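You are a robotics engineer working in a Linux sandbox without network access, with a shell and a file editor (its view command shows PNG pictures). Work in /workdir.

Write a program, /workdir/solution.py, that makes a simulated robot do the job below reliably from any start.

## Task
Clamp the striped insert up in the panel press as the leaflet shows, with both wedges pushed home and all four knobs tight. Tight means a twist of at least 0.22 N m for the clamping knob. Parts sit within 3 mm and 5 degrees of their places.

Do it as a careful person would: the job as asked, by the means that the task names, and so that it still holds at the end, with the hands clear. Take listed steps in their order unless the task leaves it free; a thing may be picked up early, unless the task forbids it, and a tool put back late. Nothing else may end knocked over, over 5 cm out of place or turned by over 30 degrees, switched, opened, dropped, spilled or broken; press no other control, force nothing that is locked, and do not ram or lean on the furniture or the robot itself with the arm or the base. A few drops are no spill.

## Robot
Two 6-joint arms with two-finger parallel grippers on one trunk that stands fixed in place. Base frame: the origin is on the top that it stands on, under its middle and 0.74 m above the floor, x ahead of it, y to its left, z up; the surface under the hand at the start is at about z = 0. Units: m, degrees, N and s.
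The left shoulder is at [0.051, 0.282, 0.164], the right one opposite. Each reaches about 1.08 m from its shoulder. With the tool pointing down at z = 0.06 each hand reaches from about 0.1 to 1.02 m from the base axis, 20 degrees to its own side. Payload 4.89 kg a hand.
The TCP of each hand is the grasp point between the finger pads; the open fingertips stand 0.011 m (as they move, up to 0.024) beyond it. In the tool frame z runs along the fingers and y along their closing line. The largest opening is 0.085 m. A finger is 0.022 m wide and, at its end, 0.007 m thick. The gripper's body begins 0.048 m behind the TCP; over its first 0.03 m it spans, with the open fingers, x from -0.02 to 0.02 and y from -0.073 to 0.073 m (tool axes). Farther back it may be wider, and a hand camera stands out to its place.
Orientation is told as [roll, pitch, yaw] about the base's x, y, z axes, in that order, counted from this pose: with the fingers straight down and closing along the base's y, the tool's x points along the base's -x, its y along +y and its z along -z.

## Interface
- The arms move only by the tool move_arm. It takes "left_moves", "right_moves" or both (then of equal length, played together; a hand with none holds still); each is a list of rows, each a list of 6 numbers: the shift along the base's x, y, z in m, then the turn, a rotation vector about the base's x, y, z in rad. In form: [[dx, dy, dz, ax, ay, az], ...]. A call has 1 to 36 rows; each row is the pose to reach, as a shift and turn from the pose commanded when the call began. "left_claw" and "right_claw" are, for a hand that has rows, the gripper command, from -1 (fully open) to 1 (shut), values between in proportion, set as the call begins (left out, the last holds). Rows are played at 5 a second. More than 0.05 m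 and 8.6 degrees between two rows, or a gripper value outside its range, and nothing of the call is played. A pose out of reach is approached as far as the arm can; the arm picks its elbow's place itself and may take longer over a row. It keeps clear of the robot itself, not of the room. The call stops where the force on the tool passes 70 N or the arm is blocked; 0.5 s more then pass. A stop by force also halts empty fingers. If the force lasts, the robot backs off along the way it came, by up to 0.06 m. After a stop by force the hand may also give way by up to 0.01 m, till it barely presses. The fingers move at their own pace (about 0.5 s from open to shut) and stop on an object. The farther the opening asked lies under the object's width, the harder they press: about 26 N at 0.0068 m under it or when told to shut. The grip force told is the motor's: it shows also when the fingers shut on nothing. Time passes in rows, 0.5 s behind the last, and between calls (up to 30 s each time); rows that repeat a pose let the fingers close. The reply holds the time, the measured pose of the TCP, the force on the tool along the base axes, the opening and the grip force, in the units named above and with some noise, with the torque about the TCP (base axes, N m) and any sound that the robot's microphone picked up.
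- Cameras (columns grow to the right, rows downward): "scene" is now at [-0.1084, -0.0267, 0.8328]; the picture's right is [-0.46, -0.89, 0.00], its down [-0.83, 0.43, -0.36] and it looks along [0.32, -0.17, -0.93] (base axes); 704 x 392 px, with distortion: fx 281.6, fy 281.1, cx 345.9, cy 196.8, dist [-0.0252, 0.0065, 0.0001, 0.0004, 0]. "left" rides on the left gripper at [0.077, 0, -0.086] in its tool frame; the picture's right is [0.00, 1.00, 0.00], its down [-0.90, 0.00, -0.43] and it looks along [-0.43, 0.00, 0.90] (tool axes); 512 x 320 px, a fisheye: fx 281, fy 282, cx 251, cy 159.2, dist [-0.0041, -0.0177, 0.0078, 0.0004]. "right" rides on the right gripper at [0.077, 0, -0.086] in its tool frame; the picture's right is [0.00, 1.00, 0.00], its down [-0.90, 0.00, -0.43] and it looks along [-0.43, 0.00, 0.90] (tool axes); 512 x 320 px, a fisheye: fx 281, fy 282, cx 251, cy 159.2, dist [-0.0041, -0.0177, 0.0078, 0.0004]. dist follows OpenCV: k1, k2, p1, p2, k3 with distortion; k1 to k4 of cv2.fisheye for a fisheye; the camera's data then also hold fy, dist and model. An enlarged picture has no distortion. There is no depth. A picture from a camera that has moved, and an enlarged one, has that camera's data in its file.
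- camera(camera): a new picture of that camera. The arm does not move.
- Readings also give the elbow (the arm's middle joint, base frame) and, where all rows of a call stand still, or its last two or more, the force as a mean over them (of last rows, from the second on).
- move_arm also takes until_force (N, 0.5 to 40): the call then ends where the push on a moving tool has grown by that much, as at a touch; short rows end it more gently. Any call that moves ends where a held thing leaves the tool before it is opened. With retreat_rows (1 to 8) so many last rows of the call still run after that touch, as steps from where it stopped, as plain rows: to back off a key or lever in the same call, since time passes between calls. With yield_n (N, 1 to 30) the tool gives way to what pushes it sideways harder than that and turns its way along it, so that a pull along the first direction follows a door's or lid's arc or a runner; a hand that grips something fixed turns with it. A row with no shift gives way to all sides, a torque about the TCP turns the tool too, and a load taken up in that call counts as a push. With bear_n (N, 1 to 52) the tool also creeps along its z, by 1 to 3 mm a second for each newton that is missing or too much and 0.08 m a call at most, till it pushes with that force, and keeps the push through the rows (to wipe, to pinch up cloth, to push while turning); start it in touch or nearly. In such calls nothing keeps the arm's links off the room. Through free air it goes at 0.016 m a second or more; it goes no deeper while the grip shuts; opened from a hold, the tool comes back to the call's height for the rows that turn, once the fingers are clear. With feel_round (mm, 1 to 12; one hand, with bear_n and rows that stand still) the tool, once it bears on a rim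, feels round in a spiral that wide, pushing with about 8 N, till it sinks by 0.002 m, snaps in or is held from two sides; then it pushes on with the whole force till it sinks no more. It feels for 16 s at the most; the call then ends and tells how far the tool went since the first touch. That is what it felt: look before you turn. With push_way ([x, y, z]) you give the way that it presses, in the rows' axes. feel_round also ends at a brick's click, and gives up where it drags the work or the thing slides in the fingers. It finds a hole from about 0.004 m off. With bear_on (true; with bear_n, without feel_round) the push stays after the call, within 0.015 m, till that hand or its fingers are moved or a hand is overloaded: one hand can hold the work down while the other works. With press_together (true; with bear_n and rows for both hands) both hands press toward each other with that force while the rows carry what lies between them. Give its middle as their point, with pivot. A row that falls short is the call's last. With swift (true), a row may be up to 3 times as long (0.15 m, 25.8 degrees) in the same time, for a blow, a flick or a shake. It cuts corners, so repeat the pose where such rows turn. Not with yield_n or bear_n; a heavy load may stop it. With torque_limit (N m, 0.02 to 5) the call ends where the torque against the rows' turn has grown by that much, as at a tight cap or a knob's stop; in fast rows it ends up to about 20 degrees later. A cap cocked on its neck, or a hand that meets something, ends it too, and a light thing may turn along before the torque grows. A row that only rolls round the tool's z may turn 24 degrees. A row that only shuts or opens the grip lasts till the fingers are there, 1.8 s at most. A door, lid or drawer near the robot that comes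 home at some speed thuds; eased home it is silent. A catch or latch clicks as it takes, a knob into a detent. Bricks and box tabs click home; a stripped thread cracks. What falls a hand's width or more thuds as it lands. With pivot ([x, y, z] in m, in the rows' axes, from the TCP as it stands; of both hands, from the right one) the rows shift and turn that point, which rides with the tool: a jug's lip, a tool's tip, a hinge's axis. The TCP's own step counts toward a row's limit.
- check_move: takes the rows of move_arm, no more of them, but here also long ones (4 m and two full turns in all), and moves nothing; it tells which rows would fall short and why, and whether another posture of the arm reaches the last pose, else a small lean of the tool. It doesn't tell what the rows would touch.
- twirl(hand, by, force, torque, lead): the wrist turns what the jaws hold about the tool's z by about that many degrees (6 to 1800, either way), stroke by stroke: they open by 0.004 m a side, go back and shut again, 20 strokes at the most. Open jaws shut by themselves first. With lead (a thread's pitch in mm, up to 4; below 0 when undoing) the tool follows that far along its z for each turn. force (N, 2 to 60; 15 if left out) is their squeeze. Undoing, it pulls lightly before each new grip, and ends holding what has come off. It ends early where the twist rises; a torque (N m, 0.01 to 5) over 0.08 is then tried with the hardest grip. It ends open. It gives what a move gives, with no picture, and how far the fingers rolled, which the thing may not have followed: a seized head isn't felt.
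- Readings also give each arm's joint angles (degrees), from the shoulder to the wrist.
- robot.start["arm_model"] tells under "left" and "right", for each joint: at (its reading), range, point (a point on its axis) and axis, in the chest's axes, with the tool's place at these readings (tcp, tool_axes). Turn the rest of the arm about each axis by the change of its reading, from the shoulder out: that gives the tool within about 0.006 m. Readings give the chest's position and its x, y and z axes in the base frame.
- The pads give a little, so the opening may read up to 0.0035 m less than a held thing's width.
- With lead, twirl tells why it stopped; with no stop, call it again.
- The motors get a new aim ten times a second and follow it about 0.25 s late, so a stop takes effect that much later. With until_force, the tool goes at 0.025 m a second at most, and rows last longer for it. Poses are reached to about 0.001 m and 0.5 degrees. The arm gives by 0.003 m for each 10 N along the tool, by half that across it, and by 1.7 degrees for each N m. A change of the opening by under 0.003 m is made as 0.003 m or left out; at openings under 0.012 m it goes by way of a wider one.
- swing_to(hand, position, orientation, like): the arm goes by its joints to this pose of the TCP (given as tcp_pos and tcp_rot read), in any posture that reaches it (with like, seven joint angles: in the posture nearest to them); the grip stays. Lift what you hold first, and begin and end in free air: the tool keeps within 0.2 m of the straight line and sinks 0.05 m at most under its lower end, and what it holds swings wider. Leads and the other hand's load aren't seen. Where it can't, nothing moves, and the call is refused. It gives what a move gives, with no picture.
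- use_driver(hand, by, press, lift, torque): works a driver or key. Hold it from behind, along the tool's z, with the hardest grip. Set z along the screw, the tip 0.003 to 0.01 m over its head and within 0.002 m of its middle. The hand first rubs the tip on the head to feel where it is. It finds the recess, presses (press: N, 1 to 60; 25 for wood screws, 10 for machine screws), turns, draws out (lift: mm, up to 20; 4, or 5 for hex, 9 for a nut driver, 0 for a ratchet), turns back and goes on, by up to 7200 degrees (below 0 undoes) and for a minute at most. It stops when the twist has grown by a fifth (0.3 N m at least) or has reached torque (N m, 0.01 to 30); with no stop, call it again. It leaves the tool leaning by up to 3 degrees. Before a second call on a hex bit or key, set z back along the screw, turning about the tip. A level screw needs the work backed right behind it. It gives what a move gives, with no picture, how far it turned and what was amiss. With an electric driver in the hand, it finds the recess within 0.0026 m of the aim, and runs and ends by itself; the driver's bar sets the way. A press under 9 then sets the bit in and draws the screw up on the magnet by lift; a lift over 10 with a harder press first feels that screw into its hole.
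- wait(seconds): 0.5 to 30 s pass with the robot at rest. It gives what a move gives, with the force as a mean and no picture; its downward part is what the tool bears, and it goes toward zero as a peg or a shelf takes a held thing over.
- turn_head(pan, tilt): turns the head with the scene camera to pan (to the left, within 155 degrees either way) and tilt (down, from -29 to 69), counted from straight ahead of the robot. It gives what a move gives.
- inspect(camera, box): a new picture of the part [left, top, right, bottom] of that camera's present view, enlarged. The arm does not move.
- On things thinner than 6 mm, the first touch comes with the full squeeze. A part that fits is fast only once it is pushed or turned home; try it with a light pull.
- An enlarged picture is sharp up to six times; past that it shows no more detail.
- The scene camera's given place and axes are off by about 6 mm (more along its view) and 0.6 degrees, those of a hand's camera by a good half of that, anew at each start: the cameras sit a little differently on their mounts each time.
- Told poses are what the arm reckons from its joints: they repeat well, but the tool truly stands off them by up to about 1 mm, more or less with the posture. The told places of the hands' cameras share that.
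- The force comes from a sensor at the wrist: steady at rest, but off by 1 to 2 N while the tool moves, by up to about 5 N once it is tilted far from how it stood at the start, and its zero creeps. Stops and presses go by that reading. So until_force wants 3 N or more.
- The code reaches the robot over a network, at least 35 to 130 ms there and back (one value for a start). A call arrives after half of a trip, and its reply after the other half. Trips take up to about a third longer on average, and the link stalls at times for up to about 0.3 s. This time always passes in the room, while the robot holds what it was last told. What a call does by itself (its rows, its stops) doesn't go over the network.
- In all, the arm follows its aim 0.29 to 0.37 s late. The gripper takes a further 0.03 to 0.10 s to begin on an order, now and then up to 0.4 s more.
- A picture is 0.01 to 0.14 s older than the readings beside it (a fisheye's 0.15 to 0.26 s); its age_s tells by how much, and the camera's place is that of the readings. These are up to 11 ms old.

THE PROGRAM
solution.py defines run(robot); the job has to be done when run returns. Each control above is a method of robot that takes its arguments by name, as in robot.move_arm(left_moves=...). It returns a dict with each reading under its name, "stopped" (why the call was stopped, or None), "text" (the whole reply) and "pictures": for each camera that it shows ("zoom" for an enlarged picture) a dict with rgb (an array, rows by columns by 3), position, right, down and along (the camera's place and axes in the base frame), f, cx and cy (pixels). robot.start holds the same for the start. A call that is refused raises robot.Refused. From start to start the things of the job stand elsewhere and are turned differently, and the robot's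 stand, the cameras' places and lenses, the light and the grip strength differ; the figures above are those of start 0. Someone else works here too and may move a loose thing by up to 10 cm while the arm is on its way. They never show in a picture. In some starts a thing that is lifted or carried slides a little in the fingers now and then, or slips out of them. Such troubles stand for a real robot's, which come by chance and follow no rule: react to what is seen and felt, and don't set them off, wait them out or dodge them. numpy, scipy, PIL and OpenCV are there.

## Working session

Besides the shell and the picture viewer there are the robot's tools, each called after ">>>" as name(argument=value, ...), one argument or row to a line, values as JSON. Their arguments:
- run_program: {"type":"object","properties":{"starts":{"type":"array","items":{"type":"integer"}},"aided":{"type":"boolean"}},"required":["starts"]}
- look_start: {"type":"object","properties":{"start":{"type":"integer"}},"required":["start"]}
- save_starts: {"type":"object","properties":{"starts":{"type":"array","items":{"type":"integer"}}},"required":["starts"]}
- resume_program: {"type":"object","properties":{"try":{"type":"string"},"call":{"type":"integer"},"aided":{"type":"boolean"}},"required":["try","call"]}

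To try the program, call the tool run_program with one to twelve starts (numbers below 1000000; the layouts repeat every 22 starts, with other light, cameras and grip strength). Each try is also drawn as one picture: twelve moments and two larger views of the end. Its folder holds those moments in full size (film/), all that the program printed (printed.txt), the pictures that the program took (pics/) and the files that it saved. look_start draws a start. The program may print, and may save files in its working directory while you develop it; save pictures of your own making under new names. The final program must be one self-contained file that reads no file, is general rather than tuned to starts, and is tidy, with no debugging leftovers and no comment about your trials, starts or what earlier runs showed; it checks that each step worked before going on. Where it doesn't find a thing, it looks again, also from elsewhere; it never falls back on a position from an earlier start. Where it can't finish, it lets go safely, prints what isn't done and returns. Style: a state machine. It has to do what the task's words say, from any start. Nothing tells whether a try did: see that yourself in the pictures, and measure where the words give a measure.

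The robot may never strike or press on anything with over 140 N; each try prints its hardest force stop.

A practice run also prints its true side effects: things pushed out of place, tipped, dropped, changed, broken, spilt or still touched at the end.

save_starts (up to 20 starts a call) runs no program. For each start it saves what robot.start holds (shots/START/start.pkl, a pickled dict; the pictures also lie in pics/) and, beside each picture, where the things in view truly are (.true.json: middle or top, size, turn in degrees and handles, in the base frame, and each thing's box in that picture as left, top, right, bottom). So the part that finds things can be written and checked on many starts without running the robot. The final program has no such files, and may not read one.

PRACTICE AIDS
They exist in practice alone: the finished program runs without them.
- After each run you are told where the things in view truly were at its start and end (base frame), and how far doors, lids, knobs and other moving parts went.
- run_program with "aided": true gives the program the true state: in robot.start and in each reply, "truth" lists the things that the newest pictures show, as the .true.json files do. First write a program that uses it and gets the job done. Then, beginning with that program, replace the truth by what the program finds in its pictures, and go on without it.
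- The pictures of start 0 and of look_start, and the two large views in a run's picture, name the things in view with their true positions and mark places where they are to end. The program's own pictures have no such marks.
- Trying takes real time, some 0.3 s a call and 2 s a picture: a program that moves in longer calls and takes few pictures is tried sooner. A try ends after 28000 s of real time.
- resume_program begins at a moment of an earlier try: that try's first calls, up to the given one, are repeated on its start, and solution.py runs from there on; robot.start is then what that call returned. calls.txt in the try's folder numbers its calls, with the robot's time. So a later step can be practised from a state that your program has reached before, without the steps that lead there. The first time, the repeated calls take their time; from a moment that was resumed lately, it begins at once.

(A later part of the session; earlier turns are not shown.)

```bash
cd /workdir && sed -n 1,620p solution.py
```

```text
"""Load the panel press as its leaflet shows and clamp it up."""
import copy
import itertools
import math
from dataclasses import dataclass, field

import cv2
import numpy as np
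from scipy import ndimage, optimize
from scipy.spatial.distance import cdist
from scipy.spatial.transform import Rotation

HANDS = ("left", "right")


class Trouble(Exception):
    """A step did not go as it should."""


def wrap(angle, period=360.0):
    return (angle + period / 2) % period - period / 2


def turn_z(yaw):
    c, s = math.cos(math.radians(yaw)), math.sin(math.radians(yaw))
    return np.array([[c, -s, 0.0], [s, c, 0.0], [0.0, 0.0, 1.0]])


def to_world(frame, points):
    """Points of a level frame (x, y, yaw), 2-D or 3-D, in the base frame."""
    points = np.asarray(points, float)
    n = points.shape[-1]
    return points @ turn_z(frame[2])[:n, :n].T + np.array([frame[0], frame[1], 0.0])[:n]


def to_local(frame, points):
    points = np.asarray(points, float)
    n = points.shape[-1]
    return (points - np.array([frame[0], frame[1], 0.0])[:n]) @ turn_z(frame[2])[:n, :n]


def compose(frame, inner):
    """A level frame that is given within another one, in the base frame."""
    return np.array([*to_world(frame, inner[:2]), frame[2] + inner[2]])


def relative(frame, other):
    """A level frame as seen from another one."""
    return np.array([*to_local(frame, other[:2]), wrap(other[2] - frame[2])])


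def inverse(frame):
    return relative(frame, np.zeros(3))


def level(pose):
    """The level frame of a pose (x, y, z, yaw)."""
    return np.array([pose[0], pose[1], pose[3]])


def pose_at(frame, z):
    return np.array([frame[0], frame[1], z, frame[2]])


def posed(state, points):
    """Points of a body at x, y, z, yaw, pitch and roll."""
    turn = Rotation.from_euler("ZYX", state[3:6], degrees=True).as_matrix()
    return points @ turn.T + state[:3]


# ---------------------------------------------------------------- shapes

def box(x0, x1, y0, y1):
    return np.array([(x0, y0), (x1, y0), (x1, y1), (x0, y1)], float)


def ring(radius, count, centre=(0.0, 0.0)):
    angles = np.arange(count) * 2 * np.pi / count
    return np.column_stack([np.cos(angles), np.sin(angles)]) * np.reshape(radius, (-1, 1)) + centre


def mirrored(outline):
    return (outline * [1, -1])[::-1]


def along_outline(outline, spacing):
    """Points on a counter-clockwise outline, and the outward normal at each."""
    points, normals = [], []
    for a, b in zip(outline, np.roll(outline, -1, axis=0)):
        length = np.linalg.norm(b - a)
        count = max(1, round(length / spacing))
        points.append(a + np.outer((np.arange(count) + 0.5) / count, b - a))
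        normals.append(np.tile([(b - a)[1] / length, (a - b)[0] / length], (count, 1)))
    return np.vstack(points), np.vstack(normals)


@dataclass
class Prism:
    """An upright convex body."""
    outline: np.ndarray
    foot: float
    top: float

    def placed(self, frame, lift=0.0):
        return Prism(to_world(frame, self.outline), self.foot + lift, self.top + lift)

    def faces(self):
        """The outward normals of its faces, and how far out each lies."""
        edges = np.roll(self.outline, -1, axis=0) - self.outline
        normals = np.column_stack([edges[:, 1], -edges[:, 0], 0 * edges[:, 0]])
        normals /= np.linalg.norm(normals, axis=1)[:, None]
        offsets = np.r_[(normals[:, :2] * self.outline).sum(1), self.top, -self.foot]
        return np.vstack([normals, [0, 0, 1], [0, 0, -1]]), offsets

    def depth(self, points):
        """How far within it the deepest of the points is; below 0 if all are outside."""
        normals, offsets = self.faces()
        return (offsets - points @ normals.T).min(1).max()

    def hides(self, eye, points, margin=0.001):
        """Which of the points it covers, seen from the eye."""
        normals, offsets = self.faces()
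        rate = (points - eye) @ normals.T
        rate[abs(rate) < 1e-9] = 1e-9
        share = (offsets + margin - normals @ eye) / rate
        enter = np.where(rate < 0, share, 0).max(1)
        return enter < np.minimum(np.where(rate > 0, share, 1).min(1), 1)

    def roof(self):
        """Points on its top, each with its foot's height: close together on the rim, farther apart within."""
        middle = self.outline.mean(0)
        rim = along_outline(self.outline, 0.002)[0]
        count = math.ceil(np.linalg.norm(rim - middle, axis=1).min() / 0.007)
        rings = [middle + (rim[::3] - middle) * share for share in np.arange(count) / count]
        return np.insert(np.vstack([self.outline, rim, *rings]), [2, 2], [self.top, self.foot], axis=1)


class Edges:
    """Points on the edges of a model, with level normals that point out of the material.

    A solid edge is a mere crease where both of its faces show. A plain model has one colour throughout.
    The screen is a body of the model that may hide its other edges.
    """

    def __init__(self, plain=True, screen=None):
        self.plain, self.screen = plain, screen
        self.points, self.normals = np.zeros((0, 3)), np.zeros((0, 3))
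        self.lower, self.solid = np.zeros(0, bool), np.zeros(0, bool)

    def add(self, outline, top, foot=None, spacing=0.005):
        points, normals = along_outline(outline, spacing)
        for z, lower in ((top, False), (foot, True)):
            if z is not None:
                self.points = np.vstack([self.points, np.insert(points, 2, z, axis=1)])
                self.normals = np.vstack([self.normals, np.insert(normals, 2, 0.0, axis=1)])
                self.lower = np.r_[self.lower, np.full(len(points), lower)]
                self.solid = np.r_[self.solid, np.full(len(points), None not in (top, foot))]
        return self

    def keep(self, which):
        self.points, self.normals = self.points[which], self.normals[which]
        self.lower, self.solid = self.lower[which], self.solid[which]


@dataclass(eq=False)
class Kind:
    """A kind of part. Its frame lies in the middle of its underside, x along its length."""
    name: str
    count: int
    outline: np.ndarray
    height: float
    tint: tuple = None
    period: float = 180.0
    edges: Edges = field(default_factory=Edges)

    @property
    def round(self):
        return self.tint is None

    @property
    def waist(self):
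        """The height of its middle; of a knob, that of its head's."""
        return self.height - 0.006 if self is KNOB else self.height / 2

    @property
    def length(self):
        return float(np.ptp(self.outline[:, 0]))

    @property
    def width(self):
        return float(np.ptp(self.outline[:, 1]))


def wooden(name, count, outline, height, tint, period=180.0):
    """tint: log ratios of red to green, green to blue and green to the bench's green."""
    spacing = 0.002 if period == 360 else 0.003
    return Kind(name, count, outline, height, tint, period, Edges().add(outline, height, 0.0, spacing))


MAPLE = wooden("maple stave", 2, box(-0.085, 0.085, -0.017, 0.017), 0.014, (0.14, 0.23, 0.72))
PADAUK = wooden("padauk stave", 1, box(-0.085, 0.085, -0.017, 0.017), 0.014, (0.78, 0.25, -0.20))
WALNUT = wooden("walnut strip", 2, box(-0.085, 0.085, -0.007, 0.007), 0.014, (0.31, 0.20, -0.19))
BAR = wooden("pressure bar", 1, box(-0.085, 0.085, -0.010, 0.010), 0.012, (-0.42, -0.34, 0.14))
CAUL = wooden("caul", 2, box(-0.119, 0.119, -0.012, 0.012), 0.020, (0.28, 0.49, 0.55))
WEDGE = wooden("wedge", 2, np.array([(-0.035, -0.005), (0.035, -0.01), (0.035, 0.01), (-0.035, 0.005)]),
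               0.012, (0.29, 0.51, 0.48), period=360.0)
WASHER = Kind("washer", 4, ring(0.012, 40), 0.003, period=1.0)
KNOB = Kind("knob", 4, ring(0.018, 12), 0.024, period=60.0)
KINDS = (MAPLE, PADAUK, WALNUT, BAR, CAUL, WEDGE, WASHER, KNOB)

STUD_X, STUD_Y, STUD_TOP = 0.104, 0.060, 0.0685
PLATE_TOP, FENCE_TOP, FENCE_X = 0.024, 0.035, 0.078
RAIL_TOP = 0.011
STAR = ring(0.0168 + 0.0015 * np.cos(np.arange(48) * np.pi / 4), 48)

for _x in (-STUD_X, STUD_X):
    CAUL.edges.add(ring(0.0046, 16, (_x, 0.0))[::-1], CAUL.height)
WASHER.edges.add(ring(0.01208, 40), WASHER.height).add(ring(0.00425, 24)[::-1], WASHER.height)
KNOB.edges.add(STAR, KNOB.height).add(ring(0.005, 48)[::-1], KNOB.height)
WHOLE_KNOB = Edges(plain=False, screen=Prism(ring(0.016, 12), 0.012, KNOB.height))
WHOLE_KNOB.add(STAR, KNOB.height, 0.012).add(ring(0.005, 24)[::-1], KNOB.height)
WHOLE_KNOB.add(ring(0.0085, 24), 0.012, 0.0).add(ring(0.004, 16)[::-1], None, 0.0)

# The press. Its frame lies on the bench amid the four studs, x towards the back fence.
PLATE = box(-0.122, 0.124, -0.114, 0.114)
SIDE_FENCE = box(-0.066, 0.092, 0.086, 0.097)
BLOCK = np.array([(-0.118, 0.041), (-0.0837, 0.041), (-0.091, 0.092), (-0.118, 0.092)])
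STUDS = [(x, y) for x in (STUD_X, -STUD_X) for y in (STUD_Y, -STUD_Y)]
PRESS_BODY = [Prism(PLATE, 0.0, PLATE_TOP),
              Prism(box(FENCE_X, 0.092, -0.097, 0.097), PLATE_TOP, FENCE_TOP),
              *(Prism(o, PLATE_TOP, FENCE_TOP) for o in (SIDE_FENCE, mirrored(SIDE_FENCE))),
              *(Prism(o, PLATE_TOP, 0.036) for o in (BLOCK, mirrored(BLOCK))),
              *(Prism(ring(0.0042, 8, stud), PLATE_TOP, STUD_TOP) for stud in STUDS)]
PRESS_EDGES = Edges(plain=False).add(PLATE, PLATE_TOP).add(
    np.array([(-0.066, -0.097), (0.092, -0.097), (0.092, 0.097), (-0.066, 0.097),
              (-0.066, 0.086), (FENCE_X, 0.086), (FENCE_X, -0.086), (-0.066, -0.086)]),
    FENCE_TOP, PLATE_TOP, 0.004)
for _outline in (BLOCK, mirrored(BLOCK)):
    PRESS_EDGES.add(_outline, 0.036, PLATE_TOP, 0.003)
for _stud in STUDS:
    PRESS_EDGES.add(ring(0.0031, 12, _stud), STUD_TOP)

# The leaflet: an A3 card that leans back from its foot.
LEAFLET_WIDTH = 0.42
LEAFLET_SHADE = Prism(box(0.0, 0.6, -LEAFLET_WIDTH / 2, LEAFLET_WIDTH / 2), 0.0, 0.03)
LEAFLET_POINTS = np.array([(0.16 * share, y, 0.25 * share) for share in np.linspace(0, 1, 50)
                           for y in np.linspace(-LEAFLET_WIDTH / 2, LEAFLET_WIDTH / 2, 60)])

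# The robot's camera post: its round foot, its bracket and its column.
POST = [Prism(ring(0.052, 12), 0.0, 0.02), Prism(box(-0.12, 0.073, -0.027, 0.027), 0.068, 0.107),
        Prism(box(-0.15, 0.038, -0.025, 0.025), 0.0, 0.6)]

# The wall and the window's sill and frame on it, counted from the bench's back edge behind the press.
WALL = [Prism(box(0.0, 0.01, -0.9, 0.9), 0.0, 1.0), Prism(box(-0.068, 0.0, 0.21, 0.9), 0.17, 0.225),
        Prism(box(-0.04, -0.03, 0.21, 0.9), 0.2, 1.0)]


@dataclass(eq=False)
class Part:
    """A part: the level frame (x, y, yaw) and the height of the middle of its underside, and its pitch and roll."""
    kind: Kind
    frame: np.ndarray
    z: float = 0.0
    score: float = 0.0
    tilt: tuple = (0.0, 0.0)

    @property
    def body(self):
        kind = self.kind
        outline = ring(kind.length / 2, 12) if kind.round else kind.outline
        if not any(self.tilt):
            return Prism(outline, 0.0, kind.height).placed(self.frame, self.z)
        layers = [(outline, kind.height), (outline, 0.0)]
        if kind is KNOB:
            layers[1:] = [(outline, 0.012), (outline / 2, 0.0)]
        corners = posed(self.state, np.vstack([np.insert(layer, 2, z, axis=1) for layer, z in layers]))
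        hull = cv2.convexHull(np.rint(1e4 * corners[:, :2]).astype(np.int32))[:, 0] / 1e4
        return Prism(hull, corners[:, 2].min(), corners[:, 2].max())

    @property
    def state(self):
        return np.array([self.frame[0], self.frame[1], self.z, self.frame[2], *self.tilt])

    @property
    def middle(self):
        return posed(self.state, np.array([0.0, 0.0, self.kind.waist]))

    @property
    def up(self):
        """The way its top faces."""
        return (self.middle - self.state[:3]) / self.kind.waist

    @property
    def tumbled(self):
        """Whether it would not come to rest on its underside."""
        return self.up[2] < (0.85 if self.kind is KNOB else 0.7)

    @property
    def edges(self):
        return WHOLE_KNOB if self.kind is KNOB and self.tumbled else self.kind.edges

    @property
    def astray(self):
        """Whether it lies on something other than the bench or the rail."""
        return any(self.tilt) or self.z > RAIL_TOP + 0.001

    def placed(self, frame, lift=0.0):
        return Part(self.kind, compose(frame, self.frame), self.z + lift, self.score, self.tilt)

    def turned(self, yaw, pitch, roll):
        """The same part turned about its middle to these angles."""
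        x, y, z = self.middle - posed(np.array([0, 0, 0, yaw, pitch, roll]), np.array([0.0, 0.0, self.kind.waist]))
        return Part(self.kind, np.array([x, y, yaw]), z, self.score, (pitch, roll))

    def span(self, x):
        """The width that fingers meet at this place along it."""
        if self.tumbled and not self.kind.round:
            return self.kind.height
        return 0.015 + (x + 0.008) / 7 if self.kind is WEDGE else self.kind.width

    def fits(self, width):
        """Whether fingers that are shut on it may stand this far apart."""
        kind = self.kind
        narrowest, widest = (0.011, 0.021) if kind is WEDGE else (kind.width, kind.width)
        if any(self.tilt) and kind is not WASHER:
            narrowest = min(narrowest, kind.height)
        return narrowest - 0.0035 < width < widest + 0.002

    def distance(self, point):
        return float(np.hypot(self.frame[0] - point[0], self.frame[1] - point[1]))


# ---------------------------------------------------------------- the arms

TOOL_DOWN = np.diag([-1.0, 1.0, -1.0])
FULL_OPENING = 0.085
ROLL_LIMIT = 168.0
WRIST_OFFSET = 0.134
LEAN_RATE = math.radians(4.0)


def tip_length(opening):
    """How far the fingertips stand beyond the TCP at this opening."""
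    return math.sqrt(0.0575 ** 2 - (opening / 2 - 0.0057) ** 2) - 0.033


def hand_boxes(opening):
    """The hand in its level frame as boxes: x from, x to, |y| from, |y| to, underside over the TCP."""
    half, tip = opening / 2, -tip_length(opening)
    return np.array([(-0.011, 0.011, half, half + 0.007, tip),
                     (-0.011, 0.011, half, half + 0.013, tip + 0.007),
                     (-0.0195, 0.0195, half, half + 0.019, tip + 0.030),
                     (-0.0195, 0.0195, half, half + 0.032, tip + 0.040),
                     (-0.020, 0.020, 0.0, 0.060 + 0.3 * half, 0.048),
                     (-0.103, 0.056, 0.0, 0.020, 0.066),
                     (-0.041, 0.041, 0.0, 0.043, 0.078)])


class Arm:
    """One arm. A pose is (x, y, z, yaw); the fingers point straight down but for the lean, a rotation vector."""
    lean = np.zeros(3)

    def __init__(self, robot, hand):
        self.robot, self.hand = robot, hand
        self.side = 1.0 if hand == "left" else -1.0
        start = robot.start
        self.base = (np.array(start["chest position"])
                     + np.array(start["arm_model"][hand]["point"][0]))[:2]
        self.reply = start
        self.parked = False
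        self.resync()
        self.lens = picture = start["pictures"][hand]
        self.eye = (picture["position"] - self.position) @ self.axes
        self.eye_axes = np.array([picture[name] for name in ("right", "down", "along")]) @ self.axes
        self.mount = np.zeros(6)
        self.press = None

    def read(self, name):
        return self.reply[f"{self.hand}_{name}"]

    @property
    def position(self):
        return np.array(self.read("tcp_pos"), float)

    @property
    def axes(self):
        return Rotation.from_euler("xyz", self.read("tcp_rot"), degrees=True).as_matrix() @ TOOL_DOWN

    @property
    def tilt(self):
        """The lean as it is measured."""
        x, y, z = -self.axes[:, 2]
        return np.array([-y, x, 0.0]) * math.atan2(math.hypot(x, y), z) / max(math.hypot(x, y), 1e-9)

    @property
    def pose(self):
        upright = Rotation.from_rotvec(-self.tilt).as_matrix() @ self.axes @ TOOL_DOWN
        return self.unwound([*self.position, math.degrees(math.atan2(upright[1, 0], upright[0, 0]))])

    @property
    def width(self):
        return self.read("width")

    @property
    def force(self):
        return np.array(self.read("wrist_force"), float)

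    def resync(self):
        """Take the measured pose for the commanded one."""
        self.aim, self.aim_tilt = self.pose, self.tilt

    def settle(self):
        """In free air: make up for what the commanded pose has strayed from the measured one."""
        if np.linalg.norm(self.position - self.aim[:3]) > 0.001 or np.linalg.norm(self.tilt - self.lean) > 0.009:
            self.resync()

    def heading(self, point):
        """The way the arm faces, and how far it stretches, with the TCP over this point."""
        dx, dy = point[0] - self.base[0], point[1] - self.base[1]
        reach = math.sqrt(max(dx * dx + dy * dy - WRIST_OFFSET ** 2, 1e-6))
        angle = math.degrees(math.atan2(dy, dx) + self.side * math.atan2(WRIST_OFFSET, reach))
        return wrap(angle), reach

    def ceiling(self, point):
        """How high the TCP can rise over this point."""
        return math.sqrt(max(0.8 ** 2 - (self.heading(point)[1] - 0.1) ** 2, 0.0)) - 0.078

    def point_at(self, heading, reach):
        return to_world((*self.base, heading), [reach, -self.side * WRIST_OFFSET])

    def unwound(self, pose):
        """The same pose with the yaw that the wrist can come to without passing its stop."""
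        heading = self.heading(pose)[0]
        return np.array([pose[0], pose[1], pose[2], heading + wrap(pose[3] - heading)])

    def roll(self, pose):
        return wrap(pose[3] - self.heading(pose)[0])

    def clear_of_itself(self, pose, boxes):
        """Whether these boxes of the hand and its load stay ahead of the arm's own shoulder."""
        corners = np.array([(x, sign * row[3]) for row in boxes for x in row[:2] for sign in (1, -1)])
        heading, reach = self.heading(pose)
        return reach + to_world((0, 0, pose[3] - heading), corners)[:, 0].min() > 0.07

    def arc(self, start, end, count=24):
        """Poses from start to end that go round the arm's own base."""
        a, b = (np.array([*self.heading(p), p[2], self.roll(p)]) for p in (start, end))
        path = []
        for share in np.arange(1, count + 1) / count:
            heading, reach, z, roll = a + share * (b - a)
            path.append(np.array([*self.point_at(heading, reach), z, heading + roll]))
        return path

    def tilt_in(self, row):
        """The tilt that is asked in this row of a call, on the way to the lean."""
        change = self.lean - self.aim_tilt
        return self.aim_tilt + change * min(1.0, row * LEAN_RATE / max(np.linalg.norm(change), 1e-9))

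    def rows(self, path):
        rows = []
        for row, pose in enumerate(path, 1):
            turn = np.array([0.0, 0.0, math.radians(pose[3] - self.aim[3])])
            if abs(turn[2]) < 3.0:
                lean, roll, upright = Rotation.from_rotvec([self.tilt_in(row), turn, -self.aim_tilt])
                turn = (lean * roll * upright).as_rotvec()
            rows.append([float(v) for v in (*(np.asarray(pose[:3]) - self.aim[:3]), *turn)])
        return rows

    def spaced(self, path, step):
        """The path in even rows. step limits a row's length: one for all, or one for each leg."""
        path = np.array([self.aim, *path], float)
        moves = abs(np.diff(path, axis=0))
        length = np.linalg.norm(moves[:, :3], axis=1) + 0.0015 * moves[:, 3]
        along = np.r_[0.0, np.cumsum(np.maximum(length / step, moves[:, 3] / 7.5) + 1e-9)]
        marks = np.linspace(0, along[-1], max(1, math.ceil(along[-1] - 1e-6)) + 1)[1:]
        return list(np.column_stack([np.interp(marks, along, column) for column in path.T]))

    def shortfall(self, path):
        """Why the arm could not follow this path, or None."""
        path = [*path[:-2][::max(1, math.ceil(len(path) / 30))], *path[-2:]]
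        reply = self.robot.check_move(**{f"{self.hand}_moves": self.rows(path)})
        return reply.get(f"{self.hand} hand would fall short")

    def send(self, path, opening=None, **options):
        """One call of move_arm. True if it ran to its end."""
        if opening is not None:
            options[f"{self.hand}_claw"] = float(np.clip(1 - 2 * opening / FULL_OPENING, -1, 1))
        self.reply = self.robot.move_arm(**{f"{self.hand}_moves": self.rows(path)}, **options)
        self.aim, self.aim_tilt = np.array(path[-1], float), self.tilt_in(len(path))
        done = not self.reply["stopped"] and np.linalg.norm(self.position - self.aim[:3]) < 0.012
        if not done or "bear_n" in options:
            self.resync()
        return done

    def follow(self, path, step=0.045, hold=0, **options):
        path = self.spaced(path, step)
        path += [path[-1]] * hold
        while path:
            count = 1
            while count < min(36, len(path)) and abs(path[count][3] - self.aim[3]) < 165:
                count += 1
            if not self.send(path[:count], **options):
                return False
            path = path[count:]
        return True

    def line(self, pose, **options):
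        return self.follow([self.unwound(pose)], **options)

    def lean_to(self, lean):
        """Lean the hand about its TCP."""
        self.lean = lean
        path = [self.aim] * (2 + math.ceil(np.linalg.norm(lean - self.aim_tilt) / LEAN_RATE))
        if not self.send(path) or np.linalg.norm(self.tilt - lean) > 0.05:
            self.lean = self.tilt
            raise Trouble("the hand can't lean as it should")

    def screw(self, angle, rate, lead=0.0, **options):
        """Roll clockwise by this angle, rate degrees a row, sinking by the lead for each turn."""
        count = math.ceil(abs(angle) / rate)
        change = np.array([0.0, 0.0, -lead / 360, -1.0]) * angle / count
        return self.send([self.aim + change * (row + 1) for row in range(count)], **options)

    def wait(self, seconds=0.5):
        self.reply = self.robot.wait(seconds=seconds)

    def raised(self, heading, reach):
        """A pose high over everything; the heading is counted outward."""
        return np.array([*self.point_at(self.side * heading, reach), 0.38, self.side * heading])

    def look(self, points):
        """An enlarged picture from the hand's camera that takes in these points."""
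        local = ((points - self.position) @ self.axes - self.eye) @ self.eye_axes.T
        off = np.hypot(local[:, 0], local[:, 1]) + 1e-9
        pixels = self.lens["f"] * local[:, :2] * (np.arctan2(off, local[:, 2]) / off)[:, None]
        pixels += self.lens["cx"], self.lens["cy"]
        size = np.array(self.lens["rgb"].shape[1::-1])
        low, high = np.clip(pixels.min(0), 0, size - 80), np.clip(pixels.max(0), 0, size)
        corners = [int(v) for v in (*low, *np.maximum(high, low + 80))]
        picture = self.robot.inspect(camera=self.hand, box=corners)["pictures"]["zoom"]
        fingers = [Prism(flip(box(*row[:4])), row[4], 0.078).placed(level(self.pose), self.position[2])
                   for row in hand_boxes(self.width)[:5] for flip in (np.array, mirrored)]
        axes = np.array([picture[name] for name in ("right", "down", "along")])
        eye = self.position + self.eye @ self.eye_axes.T @ axes
        return View({**picture, "position": eye}, self.mount, fingers)


# ---------------------------------------------------------------- pictures

class View:
    """An enlarged picture. mount (shift in m, turn in degrees) corrects the camera's told place."""

    def __init__(self, picture, mount=np.zeros(6), cover=()):
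        self.rgb = np.asarray(picture["rgb"], np.float32)
        self.told_eye = np.array(picture["position"], float)
        self.told_axes = np.array([picture[name] for name in ("right", "down", "along")], float)
        self.focus = picture["f"]
        self.middle = np.array([picture["cx"], picture["cy"]], float)
        self.size = np.array(self.rgb.shape[1::-1])
        self.mount = np.array(mount, float)
        self.cover = list(cover)
        self.logs = np.log(cv2.GaussianBlur(self.rgb, (0, 0), 0.7) + 20)

    @property
    def eye(self):
        return self.told_eye + self.mount[:3] @ self.told_axes

    def within(self, frame, z=0.0, cover=()):
        """The same view told in a level frame at this height, with more things that cover."""
        view = copy.copy(self)
        view.told_eye = to_local(frame, self.told_eye) - [0, 0, z]
        view.told_axes = self.told_axes @ turn_z(frame[2])
        view.cover = [prism.placed(inverse(frame), -z) for prism in (*self.cover, *cover)]
        return view

    def project(self, points, mount=None):
        mount = self.mount if mount is None else mount
        local = (points - self.told_eye) @ self.told_axes.T - mount[:3]
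        local = local @ Rotation.from_rotvec(mount[3:], degrees=True).as_matrix().T
        return self.middle + self.focus * local[..., :2] / np.maximum(local[..., 2:], 1e-3)

    def shows(self, points, cover=(), border=4):
        pixels = self.project(points)
        seen = ((pixels > border) & (pixels < self.size - 1 - border)).all(-1)
        for prism in (*self.cover, *cover):
            seen[seen] = ~prism.hides(self.eye, points[seen])
        return seen

    def sample(self, image, pixels):
        pixels = np.clip(pixels, -9, 2000).astype(np.float32)
        return cv2.remap(image, pixels[..., 0], pixels[..., 1], cv2.INTER_LINEAR,
                         borderMode=cv2.BORDER_REPLICATE)


class EdgeProbe:
    """Colour steps across a model's edges in one view, and how they move with the unknowns."""

    def __init__(self, view, edges, state, spread, cover, least_reach):
        turn = Rotation.from_euler("ZYX", state[3:6], degrees=True).as_matrix()
        points, eye = posed(state, edges.points), (view.eye - state[:3]) @ turn
        sight = (eye - edges.points) / np.linalg.norm(eye - edges.points, axis=1)[:, None]
        face_shows = (sight[:, 2] > 0) != edges.lower
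        side_shows = ((sight * edges.normals).sum(1) > 0.012) & edges.solid
        keep = view.shows(points, cover) & (face_shows | side_shows)
        if edges.screen:
            keep &= ~edges.screen.hides(eye, edges.points, -0.0007)
        model, normals = edges.points[keep], edges.normals[keep] @ turn.T
        self.count, self.crease = len(model), (face_shows & side_shows)[keep]
        self.end = (np.rint(0.55 * edges.normals[:, 0]) * (edges.solid | ~(edges.plain & edges.solid.any())))[keep]
        if not self.count:
            return
        pixels = view.project(points[keep], state[6:])
        tangent = view.project(points[keep] + 1e-4 * np.cross(turn[:, 2], normals), state[6:]) - pixels
        tangent /= np.linalg.norm(tangent, axis=1)[:, None]
        across = tangent[:, ::-1] * [-1, 1] * np.copysign(1.0, sight[keep, 2:])
        self.rates = np.zeros((self.count, 12))
        for k in np.flatnonzero(spread):
            moved = state + 1e-5 * np.eye(12)[k]
            self.rates[:, k] = ((view.project(posed(moved, model), moved[6:]) - pixels) * across).sum(1) / 1e-5
        reach = min(90.0, least_reach + 1.5 * np.linalg.norm(self.rates * spread, axis=1).max())
```

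```bash
cd /workdir && sed -n 620,1130p solution.py
```

```text
        reach = min(90.0, least_reach + 1.5 * np.linalg.norm(self.rates * spread, axis=1).max())
        self.half = math.ceil(2 * reach)
        offsets = np.arange(-self.half, self.half + 1) / 2
        line = pixels[:, None] + offsets[:, None] * across[:, None]
        profile = sum(view.sample(view.logs, line + t * tangent[:, None]) for t in (-1.5, 0, 1.5)) / 3
        self.steps = np.linalg.norm(ndimage.gaussian_filter1d(profile, 1.6, axis=1, order=1), axis=2) * 2
        self.fitting = 1.0
        if edges.plain:
            within = view.project(points[keep] - 0.003 * normals, state[6:])
            colour = np.median(view.sample(view.logs, within[None])[0], axis=0)
            off = view.sample(view.logs, line - 2.5 * across[:, None]) - colour
            light = off.mean(2)
            self.fitting = 1 / (1 + ((off - light[..., None]) ** 2).sum(2) / 0.09 ** 2 + (light / 0.8) ** 2)

    def merit(self, changes, blur):
        """How well each of these changes of the unknowns lays the edges on steps."""
        steps = ndimage.gaussian_filter1d(np.minimum(self.steps, 0.08) * self.fitting, max(2 * blur, 0.5), axis=1)
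        index = np.clip(np.rint(2 * changes @ self.rates.T).astype(int) + self.half, 0, 2 * self.half)
        return steps[np.arange(self.count), index].sum(1)

    def nearest(self):
        """Offset to the step that goes with each point, and whether there is one."""
        steps = self.steps * np.sqrt(self.fitting)
        offsets = np.arange(1 - self.half, self.half) / 2
        peaks = (steps[:, 1:-1] >= steps[:, :-2]) & (steps[:, 1:-1] > steps[:, 2:])
        best = (peaks * steps[:, 1:-1] / (1 + (offsets / 1.5) ** 2)).argmax(1)
        a, b, c = (steps[np.arange(self.count), best + k] for k in range(3))
        found = (b > 0.018) & (b >= a) & (b > c) & (~self.crease | (abs(offsets[best]) < 1.2))
        return offsets[best] + 0.25 * (a - c) / np.minimum(a - 2 * b + c, -1e-6) * found, found


@dataclass
class Fit:
    """support is the share of the count edge points in sight that were met; ends is that of the worse end."""
    state: np.ndarray
    mount: np.ndarray
    support: float
    ends: float
    count: int

    @property
    def frame(self):
        return self.state[[0, 1, 3]]

    def holds(self, support=0.6, count=30):
        return self.support >= support and self.count >= count

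    def part(self, kind):
        """The part that was fitted; its score tells how much of it is there."""
        in_sight = min(1.0, 3.5 * self.count / len(kind.edges.points))
        score = (0.7 * self.support + 0.3 * self.ends) * in_sight
        return Part(kind, self.frame, self.state[2], score, tuple(self.state[4:]))


def fit_edges(views, edges, state, spread, cover=(), mount_spread=np.zeros(6), search=True):
    """Lay a model's edges on the pictures: a random search within the spread, then least squares."""
    spread = np.r_[spread, mount_spread].astype(float)
    first = np.r_[state, views[0].mount].astype(float)
    state, free = first.copy(), spread > 0
    chance = np.random.default_rng(0)

    def probes(share, least_reach):
        made = (EdgeProbe(view, edges, state, spread * share, cover, least_reach) for view in views)
        return [probe for probe in made if probe.count]

    for share in (1.0, 0.6, 0.35, 0.2, 0.1) if search else ():
        changes = chance.normal(size=(2500, 12)) * spread * share
        changes[0] = 0
        found = probes(share, 4)
        if found:
            blur = np.median(np.linalg.norm(found[0].rates * spread * share, axis=1)) / 4
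            state = state + changes[sum(probe.merit(changes, blur) for probe in found).argmax()]
    support, ends, count = 0.0, 0.0, 0
    for scale in (2.0, 1.5, 1.0, 0.7, 0.7):
        found = probes(1e-3, 2.5 + scale)
        if not found:
            break
        rates = np.vstack([probe.rates for probe in found])[:, free] * spread[free]
        offsets, valid = (np.concatenate(x) for x in zip(*(probe.nearest() for probe in found)))
        change, strayed = np.zeros(free.sum()), (state - first)[free] / spread[free]
        for _ in range(4):
            weights = 0.5 * valid / (1 + ((offsets - rates @ change) / scale) ** 2) ** 2
            change = np.linalg.solve((rates.T * weights) @ rates + np.eye(len(change)),
                                     rates.T @ (weights * offsets) - strayed)
        state[free] += change * spread[free]
        met = valid & (abs(offsets - rates @ change) < 1.3)
        counted = met | ~np.concatenate([probe.crease for probe in found])
        end = np.concatenate([probe.end for probe in found]) * counted
        count = int(counted.sum())
        support = met.sum() / max(count, 1)
        ends = min((met[end == way].mean() for way in (1, -1) if (end == way).sum() > 2), default=0.5)
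    return Fit(state[:6], state[6:], support, ends, count)


class Plan:
    """The bench from above, put together from views, on a grid that runs along the base's x and y."""

    def __init__(self, views, low, high, cell, z=0.013, cover=()):
        self.low, self.cell = np.array(low, float), cell
        axes = [np.arange(a, b, cell) for a, b in zip(low, high)]
        self.xy = np.stack(np.meshgrid(*axes, indexing="ij"), -1)
        points = np.insert(self.xy, 2, z, axis=2)
        shape = self.xy.shape[:2]
        self.rgb, self.bench = np.ones((*shape, 3), np.float32), np.ones((*shape, 3), np.float32)
        best = np.zeros(shape)
        for view in views:
            pixels = view.project(points)
            seen = view.shows(points.reshape(-1, 3), cover, border=2).reshape(shape)
            if seen.sum() < 200:
                continue
            rgb = view.sample(cv2.GaussianBlur(view.rgb, (0, 0), 0.7), pixels) + 4
            depth = np.minimum(pixels, view.size - pixels).min(-1) * seen
            take = depth > best
            self.rgb[take], self.bench[take], best[take] = rgb[take], self.bench_colour(rgb[seen]), depth[take]
        self.known = best > 0

    @staticmethod
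    def bench_colour(colours):
        """The commonest grey that is neither white nor black."""
        grey = colours[(colours.max(1) < 1.3 * colours.min(1)) & (colours[:, 1] > 45) & (colours[:, 1] < 235)]
        if len(grey) < 50:
            return np.median(colours, axis=0)
        shade = np.percentile(grey[:, 1], 25)
        return np.median(grey[abs(np.log(grey[:, 1] / shade)) < 0.25], axis=0)

    @staticmethod
    def tints(rgb):
        logs = np.log(rgb)
        return np.stack([logs[..., 0] - logs[..., 1], logs[..., 1] - logs[..., 2], logs[..., 1]], -1)

    @property
    def tint(self):
        return self.tints(self.rgb) - self.tints(self.bench)

    @property
    def white(self):
        tint = self.tint
        return ((tint[..., 2] > 0.25) & (abs(tint[..., :2]).max(-1) < 0.17) & self.known).astype(np.float32)

    def match(self, values, layers, yaws):
        """The best score and level frame of a pattern that is painted in layers (outline, value)."""
        half = math.ceil(np.linalg.norm(layers[0][0], axis=1).max() / self.cell)
        best = (-np.inf, None)
        for yaw in yaws:
            pattern = np.zeros((2 * half + 1, 2 * half + 1), np.float32)
            for outline, value in layers:
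                corners = to_world((0, 0, yaw), outline)[:, ::-1] / self.cell + half
                cv2.fillPoly(pattern, [np.rint(corners * 16).astype(np.int32)], value, shift=4)
            pattern[pattern != 0] -= pattern[pattern != 0].mean()
            score = cv2.filter2D(values, -1, 2 * pattern / abs(pattern).sum(), borderType=cv2.BORDER_CONSTANT)
            cell = np.unravel_index(score.argmax(), score.shape)
            if score[cell] > best[0]:
                best = (score[cell], np.array([*self.xy[cell], yaw]))
        return best

    def likeness(self, tint):
        """From -0.5 to 0.5: how much each cell has this tint, in any light; 0 where unseen."""
        red_green, green_blue, green = tint
        seen, miss = self.tints(self.rgb), np.inf
        slack = np.array([0.04 + 0.17 * abs(red_green), 0.035 + 0.15 * abs(green_blue) + 0.04 * abs(red_green), 0.17])
        for light in (-0.3, -0.1, 0.12):
            gain = np.exp(np.array([green + red_green, green, green - green_blue]) + light)
            expected = self.tints(np.minimum(self.bench * gain.astype(np.float32), 259))
            miss = np.minimum(miss, (((seen - expected) / slack) ** 2).sum(-1))
        return ((1 / (1 + (miss / 5) ** 2) - 0.5) * self.known).astype(np.float32)

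    def peaks(self, score, least, apart, count):
        """The cells of the highest scores, some way apart."""
        score, found = score.copy(), []
        while len(found) < count and score.max() > least:
            cell = np.unravel_index(score.argmax(), score.shape)
            found.append(cell)
            score[np.linalg.norm(self.xy - self.xy[cell], axis=-1) < apart] = -np.inf
        return found

    def rectangles(self, values, length, width, yaws):
        """For each cell: how well a rectangle there stands out from its four sides, and its yaw."""
        rows, columns = values.shape
        side = int(np.hypot(rows, columns)) | 1
        long, wide, band = (max(1, round(v / self.cell)) | 1 for v in (length, width, 0.005))
        gap = round(0.002 / self.cell)
        best, best_yaw = np.full(values.shape, -1, np.float32), np.zeros(values.shape)
        for yaw in yaws:
            turn = cv2.getRotationMatrix2D(((columns - 1) / 2, (rows - 1) / 2), -yaw, 1)
            turn[:, 2] += (side - columns) / 2, (side - rows) / 2
            image = cv2.warpAffine(values, turn, (side, side))
            flank, end = cv2.blur(image, (band, long)), cv2.blur(image, (wide, band))
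            out, ahead = (wide + band) // 2 + gap, (long + band) // 2 + gap
            flanks = [np.roll(flank, s * out, axis=1) for s in (1, -1)]
            ends = [np.roll(end, s * ahead, axis=0) for s in (1, -1)]
            inner = cv2.blur(image, (wide, long))
            score = inner - 0.5 * np.maximum(flanks[0] + flanks[1], ends[0] + ends[1])
            score = np.where(inner > 0, 0.7 * score + 0.6 * inner, -1)
            score = cv2.warpAffine(score, turn, (columns, rows), flags=cv2.WARP_INVERSE_MAP | cv2.INTER_LINEAR)
            better = score > best
            best[better], best_yaw[better] = score[better], yaw
        return best, best_yaw

    def band_mean(self, values, inner, outer):
        half = math.ceil(outer / self.cell)
        radius = np.hypot(*np.mgrid[-half:half + 1, -half:half + 1]) * self.cell
        kernel = ((radius >= inner) & (radius <= outer)).astype(np.float32)
        return cv2.filter2D(values.astype(np.float32), -1, kernel / kernel.sum())

    def roundness(self, radius):
        """For each cell: the share of a circle round it on which the colour steps along the radius."""
        logs = cv2.GaussianBlur(np.log(self.rgb + 16), (0, 0), 0.7)
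        slopes = [np.gradient(logs, axis=k) for k in (0, 1)]
        valid = ndimage.binary_erosion(self.known, iterations=2)
        total = np.zeros(self.known.shape, np.float32)
        for c, s in ring(1.0, 16):
            radial = np.linalg.norm(c * slopes[0] + s * slopes[1], axis=2)
            sideways = np.linalg.norm(c * slopes[1] - s * slopes[0], axis=2)
            step = (np.clip((radial - sideways) / 0.08, 0, 1) * valid).astype(np.float32)
            shift = np.float32([[1, 0, -s * radius / self.cell], [0, 1, -c * radius / self.cell]])
            total += cv2.warpAffine(step, shift, total.shape[::-1])
        return total / 16

    def clutter(self, radius):
        """For each cell: how much more the grey changes within this radius than round about."""
        shade = cv2.GaussianBlur(np.log(self.rgb[..., 1] + 16), (0, 0), 0.7)
        grey = abs(self.tint[..., :2]).max(-1) < 0.15
        changes = np.clip(np.hypot(*np.gradient(shade)) / 0.05, 0, 1) ** 2 * grey
        changes *= ndimage.binary_erosion(self.known, iterations=2)
        return self.band_mean(changes, 0.0, radius) - self.band_mean(changes, radius + 0.005, radius + 0.012)


def sharpest(views, part):
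    """The view that shows most of the part."""
    points = posed(part.state, part.kind.edges.points)
    return max(views, key=lambda view: view.shows(points).mean() + 1e-5 * view.focus)


def turns_of(part):
    """The states that a rough sight of the part leaves open."""
    turn = Rotation.from_euler("ZYX", part.state[3:], degrees=True)
    angles = {WEDGE: (0, 180), KNOB: (0, 20, -20)}.get(part.kind, (0,))
    spins = [Rotation.from_euler("z", angle, degrees=True) for angle in angles]
    return [np.r_[part.state[:3], (turn * spin).as_euler("ZYX", degrees=True).round(6)] for spin in spins]


def refine(views, part, cover=(), slack=0.003):
    """The part as its edges place it. One that lies level keeps its height and stays level."""
    turn = {WASHER: 0.0, KNOB: 12.0, WEDGE: 4.0}.get(part.kind, 1.5)
    lift, tilt = (slack / 2, 8.0 if part.kind.round else 2.0) if any(part.tilt) else (0.0, 0.0)
    spread = [slack, slack, lift, turn, tilt, tilt]
    fits = [fit_edges(views, part.edges, state, spread, cover) for state in turns_of(part)]
    return max(fits, key=lambda fit: fit.support).part(part.kind)


def guess_parts(views, kind, low, high, cover, z, ease=0.0, spare=18):
    """Rough places at which the bench, seen from above, looks like a part of this kind."""
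    if not kind.round:
        plan = Plan(views, low, high, 0.002, z + kind.height - 0.001, cover)
        width, step = (0.015, 10) if kind is WEDGE else (kind.width, 3)
        score, yaws = plan.rectangles(plan.likeness(kind.tint), kind.length, width, np.arange(0, 180, step))
        return [Part(kind, np.array([*plan.xy[cell], yaws[cell]]), z, score[cell])
                for cell in plan.peaks(score, 0.4 - ease, 0.015, kind.count + spare)]
    plan = Plan(views, low, high, 0.001, z + kind.height, cover)
    if kind is WASHER:
        score = 0.6 * plan.roundness(0.012) + 0.4 * plan.roundness(0.00425)
    else:
        grey = (abs(plan.tint[..., :2]).max(-1) < 0.13) & plan.known
        dull = np.clip((0.6 - plan.tint[..., 2]) / 0.4, 0, 1)
        score = plan.roundness(0.005) * plan.band_mean(grey * dull, 0.008, 0.014) ** 2
    return [Part(kind, np.array([*plan.xy[cell], 0.0]), z, score[cell])
            for cell in plan.peaks(score, 0.55 - ease, 0.02, kind.count + 2)]


def distinct(found, before=()):
    """The best of the findings that claim a spot, unless one from before has it."""
    parts = []
    for part in sorted(found, key=lambda p: -p.score):
        if not any(overlap(part, other) for other in (*before, *parts)):
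            parts.append(part)
    return parts


def find_parts(views, kinds, low, high, cover, z=None):
    """The likely parts of these kinds that lie level between two corners of the bench."""
    parts = []
    for kind in kinds:
        found = []
        taken = [other.body for other in parts if other.kind is CAUL]
        height = RAIL_TOP * (kind is WASHER) if z is None else z
        for guess in guess_parts(views, kind, low, high, [*cover, *taken], height):
            part = refine([sharpest(views, guess)], guess, cover)
            if part.score > (0.35 if kind is KNOB else 0.5) and part.distance(guess.frame) < 0.015:
                part.score = (part.score + guess.score) / 2
                found.append(part)
        parts += distinct(found, parts)
    return parts


def guess_clutter(views, low, high, cover):
    """Rough places, at any height, at which a knob may lie any way up."""
    guesses = []
    for z in (0.014, 0.028, 0.042, 0.056, 0.074):
        plans = [Plan([view], low, high, 0.001, z, cover) for view in views]
        score = np.mean([plan.clutter(KNOB.length / 2) for plan in plans], axis=0)
        guesses += [Part(KNOB, np.array([*plans[0].xy[cell], 0.0]), z - KNOB.waist, score[cell])
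                    for cell in plans[0].peaks(score, 0.28, 0.025, 3)]
    return distinct(guesses)[:4]


def tumbles_of(guess):
    """The ways in which a part may lie there other than on its underside."""
    ways = {KNOB: [(0, 180), *itertools.product(range(0, 360, 30), (53, 90))],
            WEDGE: itertools.product((0, 180), (60, -60, 90))}.get(guess.kind, [(0, 90)])
    return [guess.turned(guess.frame[2] + yaw, 0.0, roll) for yaw, roll in ways]


def fit_stray(views, guesses, cover):
    """The fits, free in height and tilt, that come of these guesses at one part; best first."""
    kind = guesses[0].kind
    turn, pitch, roll = {WASHER: (12, 20, 20), KNOB: (12, 10, 10), WEDGE: (6, 10, 8)}.get(kind, (2, 6, 7))
    fits = [fit_edges(views, guess.edges, guess.state, [0.003, 0.003, 0.006, turn, pitch, roll], cover)
            for guess in guesses]
    found = [fit.part(kind) for fit in sorted(fits, key=lambda fit: -fit.support)[:4] if fit.support > 0.35]
    found = [fit_edges(views, part.edges, state, [0.002, 0.002, 0.003, turn / 2, pitch / 2, roll], cover).part(kind)
             for part in found for state in turns_of(part)]
    return sorted((part for part in found if part.score > 0.7 + 0.08 * part.tumbled), key=lambda part: -part.score)


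def find_strays(views, kind, low, high, cover, possible):
    """The parts of this kind at any height and any way up that is possible, from views that are some way apart."""
    eye, found = views[0].eye, []

    def unexplained(guess):
        beyond = (eye + 1.3 * (guess.middle - eye))[None]
        return not any(part.score > 0.85 and part.body.hides(eye, beyond, 0.003)[0] for part in found)

    def try_out(guesses):
        found.extend([part for part in fit_stray(views, guesses, cover) if possible(part)][:1])

    guesses = [guess for z in (0.0, 0.012, PLATE_TOP, 0.038, 0.058)
               for guess in guess_parts(views[:1], kind, low, high, cover, z, ease=0.2, spare=5)]
    guesses.sort(key=lambda guess: -guess.score)
    for guess in filter(unexplained, guesses[:16]):
        try_out([guess.turned(state[3], 0.0, 0.0) for state in turns_of(guess)])
    if kind is not WASHER:
        for guess in filter(unexplained, guess_clutter(views, low, high, cover) if kind is KNOB else guesses[:6]):
            try_out(tumbles_of(guess))
    return found


def end_guesses(view, load):
    """Where along the hand the load may be, by the first step of colour on the way out to its near end."""
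    kind, top = load.kind, load.z + load.kind.height
    along = np.arange(-0.016, -0.125, -0.0002)
    lanes = np.array([-0.009, -0.008, 0.008, 0.009]) if kind is CAUL else np.linspace(-0.002, 0.002, 4)
    lines = np.array([[(x, load.frame[1] + y, top) for x in along] for y in lanes])
    colours = view.sample(view.logs, view.project(lines)).mean(0)
    steps = np.flatnonzero(np.linalg.norm(colours[8:] - colours[:-8], axis=1) > 0.16)
    if not len(steps):
        return []
    upper = along[steps[0] + 7]
    lower = upper + max(0.0, upper - view.eye[0]) * kind.height / (view.eye[2] - top)
    return [end + kind.length / 2 for end in {upper, lower}]


def fit_held(view, load, slack):
    """The part in the hand, from a view told in the hand's level frame; None if it doesn't show there.

    Of fits that are about as good the one that strays least is taken. An end that was measured
    before keeps its place unless it has clearly slid, since the fence's edge may lie right behind it.
    """
    kind, state = load.kind, load.state
    turn = {WASHER: 0.0, KNOB: 8.0, WEDGE: 3.0}.get(kind, 0.7)
    if kind.round or (kind is WEDGE and abs(wrap(state[3])) > 90):
        tries = [(state, [x, 0.0006, z, turn, pitch, 0])
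                 for x, z, pitch in ((0.001, 0.0003, 0.0), (slack, 0.5 * slack, 0.0), (slack, 0.5 * slack, 8.0))]
    else:
        tries = [([x, *state[1:]], [0.0002, 0.0006, z, turn, pitch, 0])
                 for z, pitch in ((0.0007, 0.7), (0.003, 3.0)) for x in (state[0], *end_guesses(view, load))]
    fits = [fit_edges([view], kind.edges, start, spread) for start, spread in tries]
    most = max(fit.support * fit.count for fit in fits)
    fit = next(fit for fit in fits if fit.support * fit.count >= (0.9 if kind.round else 0.97) * most)
    if kind.length == BAR.length and load.score > 0 and abs(fit.state[0] - state[0]) < 0.001:
        fit.state[0] = state[0]
    return fit.part(kind) if fit.holds(0.5 if kind.round else 0.7, 20) else None


def overlap(one, other):
    """Whether two findings claim much of the same spot."""
    a, b = (np.float32(1000 * part.body.outline) for part in (one, other))
    return cv2.intersectConvexConvex(a, b)[0] > 0.3 * min(cv2.contourArea(a), cv2.contourArea(b))


def find_press(views):
    """The fit of the press, found as a white plate with the fence and the blocks on it, or None."""
    plan = Plan(views, (-0.05, -0.45), (0.7, 0.45), 0.003, FENCE_TOP - 0.005)
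    layers = [(PLATE * 1.15, -1.0), (PLATE, 1.0), *((prism.outline, -3.0) for prism in PRESS_BODY[1:6])]
    x, y, yaw = plan.match(plan.white, layers, range(-180, 180, 3))[1]
    fit = fit_edges(views, PRESS_EDGES, [x, y, 0, yaw, 0, 0], [0.004, 0.004, 0.007, 1.5, 0, 0])
    return fit if fit.holds(0.55, 200) else None


def find_mount(views, press):
    """The fit of the press and of a hand camera's mount, from views of the press from several sides, or None.

    Each view is fitted alone first; the mount is what makes these fits agree.
    """
    state, pixels = np.array([*press[:2], 0.0, press[2], 0.0, 0.0]), {}
    for view in views:
        fit = fit_edges([view], PRESS_EDGES, state, [0.014, 0.014, 0.009, 1.0, 0.3, 0.3])
        if fit.holds(0.75, 200):
            pixels[view] = view.project(posed(fit.state, PRESS_EDGES.points))
    if len(pixels) < 3:
        return None
    spread = np.array([0.02, 0.02, 0, 2.0, 0, 0, 0.004, 0.004, 0.004, 0.4, 0.4, 0.4])
    first = np.r_[state, views[0].mount]

    def misses(change):
        trial = first + change * spread
        points = posed(trial, PRESS_EDGES.points)
        return np.concatenate([change, *(0.2 * (view.project(points, trial[6:]) - seen).ravel()
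                                         for view, seen in pixels.items())])

    rough = first + optimize.least_squares(misses, np.zeros(12), loss="soft_l1").x * spread
    for view in pixels:
        view.mount = rough[6:]
    fit = fit_edges(list(pixels), PRESS_EDGES, rough[:6], spread[:6], mount_spread=spread[6:], search=False)
    return fit if fit.holds(0.8, 500) else None


def find_leaflet(views, press):
    """The level frame in the middle of the leaflet's foot, x to its back, or None."""
    plan = Plan([view.within(press) for view in views], (0.13, -0.55), (0.42, 0.55), 0.003, 0.0)
    half = LEAFLET_WIDTH / 2
    layers = [(box(-0.008, 0.06, -half - 0.06, half + 0.06), -1.0), (box(0.0, 0.06, -half, half), 1.0)]
    score, frame = plan.match(plan.white, layers, range(-30, 31, 2))
    foot = Edges(plain=False).add(box(0.0, 0.1, -half, half), 0.0)
    foot.keep(foot.normals[:, 0] < -0.5)
    frame = compose(press, frame)
    fit = fit_edges([view.within(frame) for view in views], foot, np.zeros(6), [0.003, 0, 0, 1.0, 0, 0])
    return compose(frame, fit.frame) if score > 0.45 else None


def find_back_edge(views, press):
    """How far behind the press the bench's wooden edge runs; a wall may rise from there."""
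    plan = Plan([view.within(press) for view in views], (0.26, -0.6), (0.7, 0.6), 0.003, 0.0)
    wooden_share = (plan.tint[..., :2].sum(-1) > 0.3).mean(1)
    return plan.xy[wooden_share.argmax() if wooden_share.max() > 0.3 else -1, 0, 0]


# ---------------------------------------------------------------- room to move

CRUISE = 0.115
TALL = 0.1
HAND_LENGTH = 0.12
KNOB_OPENING = 0.043
LEAN, LEAN_BACK = math.radians(50), math.radians(-35)
LEANING_HAND = np.array([(-0.03, 0.09, 0.0, 0.072, 0.0), (0.09, 0.16, 0.0, 0.07, 0.036), (0.16, 0.28, 0.0, 0.07, 0.09),
                         (-0.14, -0.03, 0.0, 0.045, 0.018)])
LEANING_WRIST = np.array([(-0.16, 0.06, 0.0, 0.13, 0.135)])


class Room:
    """What stands in the way, as points (x, y, top, foot). What overhangs counts as solid, except in a passage."""

    def __init__(self, points):
        self.points = points

    def near(self, point, radius):
        return Room(self.points[np.linalg.norm(self.points[:, :2] - point[:2], axis=1) < radius])

    def between(self, low, high=np.inf):
        return Room(self.points[(self.points[:, 2] > low) & (self.points[:, 2] <= high)])

    def offsets(self, pose, boxes, enough):
        """How far beside and how far under each box the points are that may come within this distance."""
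        points = self.points[self.points[:, 2] > pose[2] + boxes[:, 4].min() - enough]
        x, y = to_local(level(pose), points[:, :2]).T
        close = ((x > boxes[:, 0].min() - enough) & (x < boxes[:, 1].max() + enough)
                 & (abs(y) < boxes[:, 3].max() + enough))
        x, y, z = x[close], abs(y[close]), points[close, 2]
        x0, x1, y0, y1, underside = boxes.T[..., None]
        beside = np.hypot(np.maximum(x0 - x, x - x1).clip(0), np.maximum(y0 - y, y - y1).clip(0))
        return beside, pose[2] + underside - z

    def clearance(self, pose, boxes, enough=0.02):
        """The least distance from these boxes of a hand at this pose to anything."""
        beside, under = self.offsets(pose, boxes, enough)
        return float(np.hypot(beside, under.clip(0)).min(initial=enough))

    def passage(self, pose, boxes, enough):
        """The clearance of a hand that comes in low, so that all but its wrist passes under what overhangs."""
        over = self.points[:, 3] > pose[2] + HAND_LENGTH
        return min(Room(self.points[~over]).clearance(pose, boxes, enough),
                   Room(self.points[over]).clearance(pose, boxes[-2:], enough))

    def floor(self, pose, boxes, margin, over=0.014):
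        """The height, that of the pose at least, at which the boxes pass over all that is within the margin."""
        beside, under = self.offsets(pose, boxes, max(margin, over))
        return pose[2] + float((over - under[beside <= margin]).max(initial=0.0))


def part_box(part, droop=0.0):
    """A part as a box in the frame in which it is given."""
    body = part.body
    x, y = body.outline.T
    return np.array([(x.min(), x.max(), 0.0, abs(y).max(), body.foot - droop)])


def space_round(part, room, enough):
    """How near the part is to anything that rises over its underside."""
    return room.clearance(pose_at(part.frame, 0.0), part_box(Part(part.kind, np.zeros(3), -1.0)), enough)


@dataclass
```

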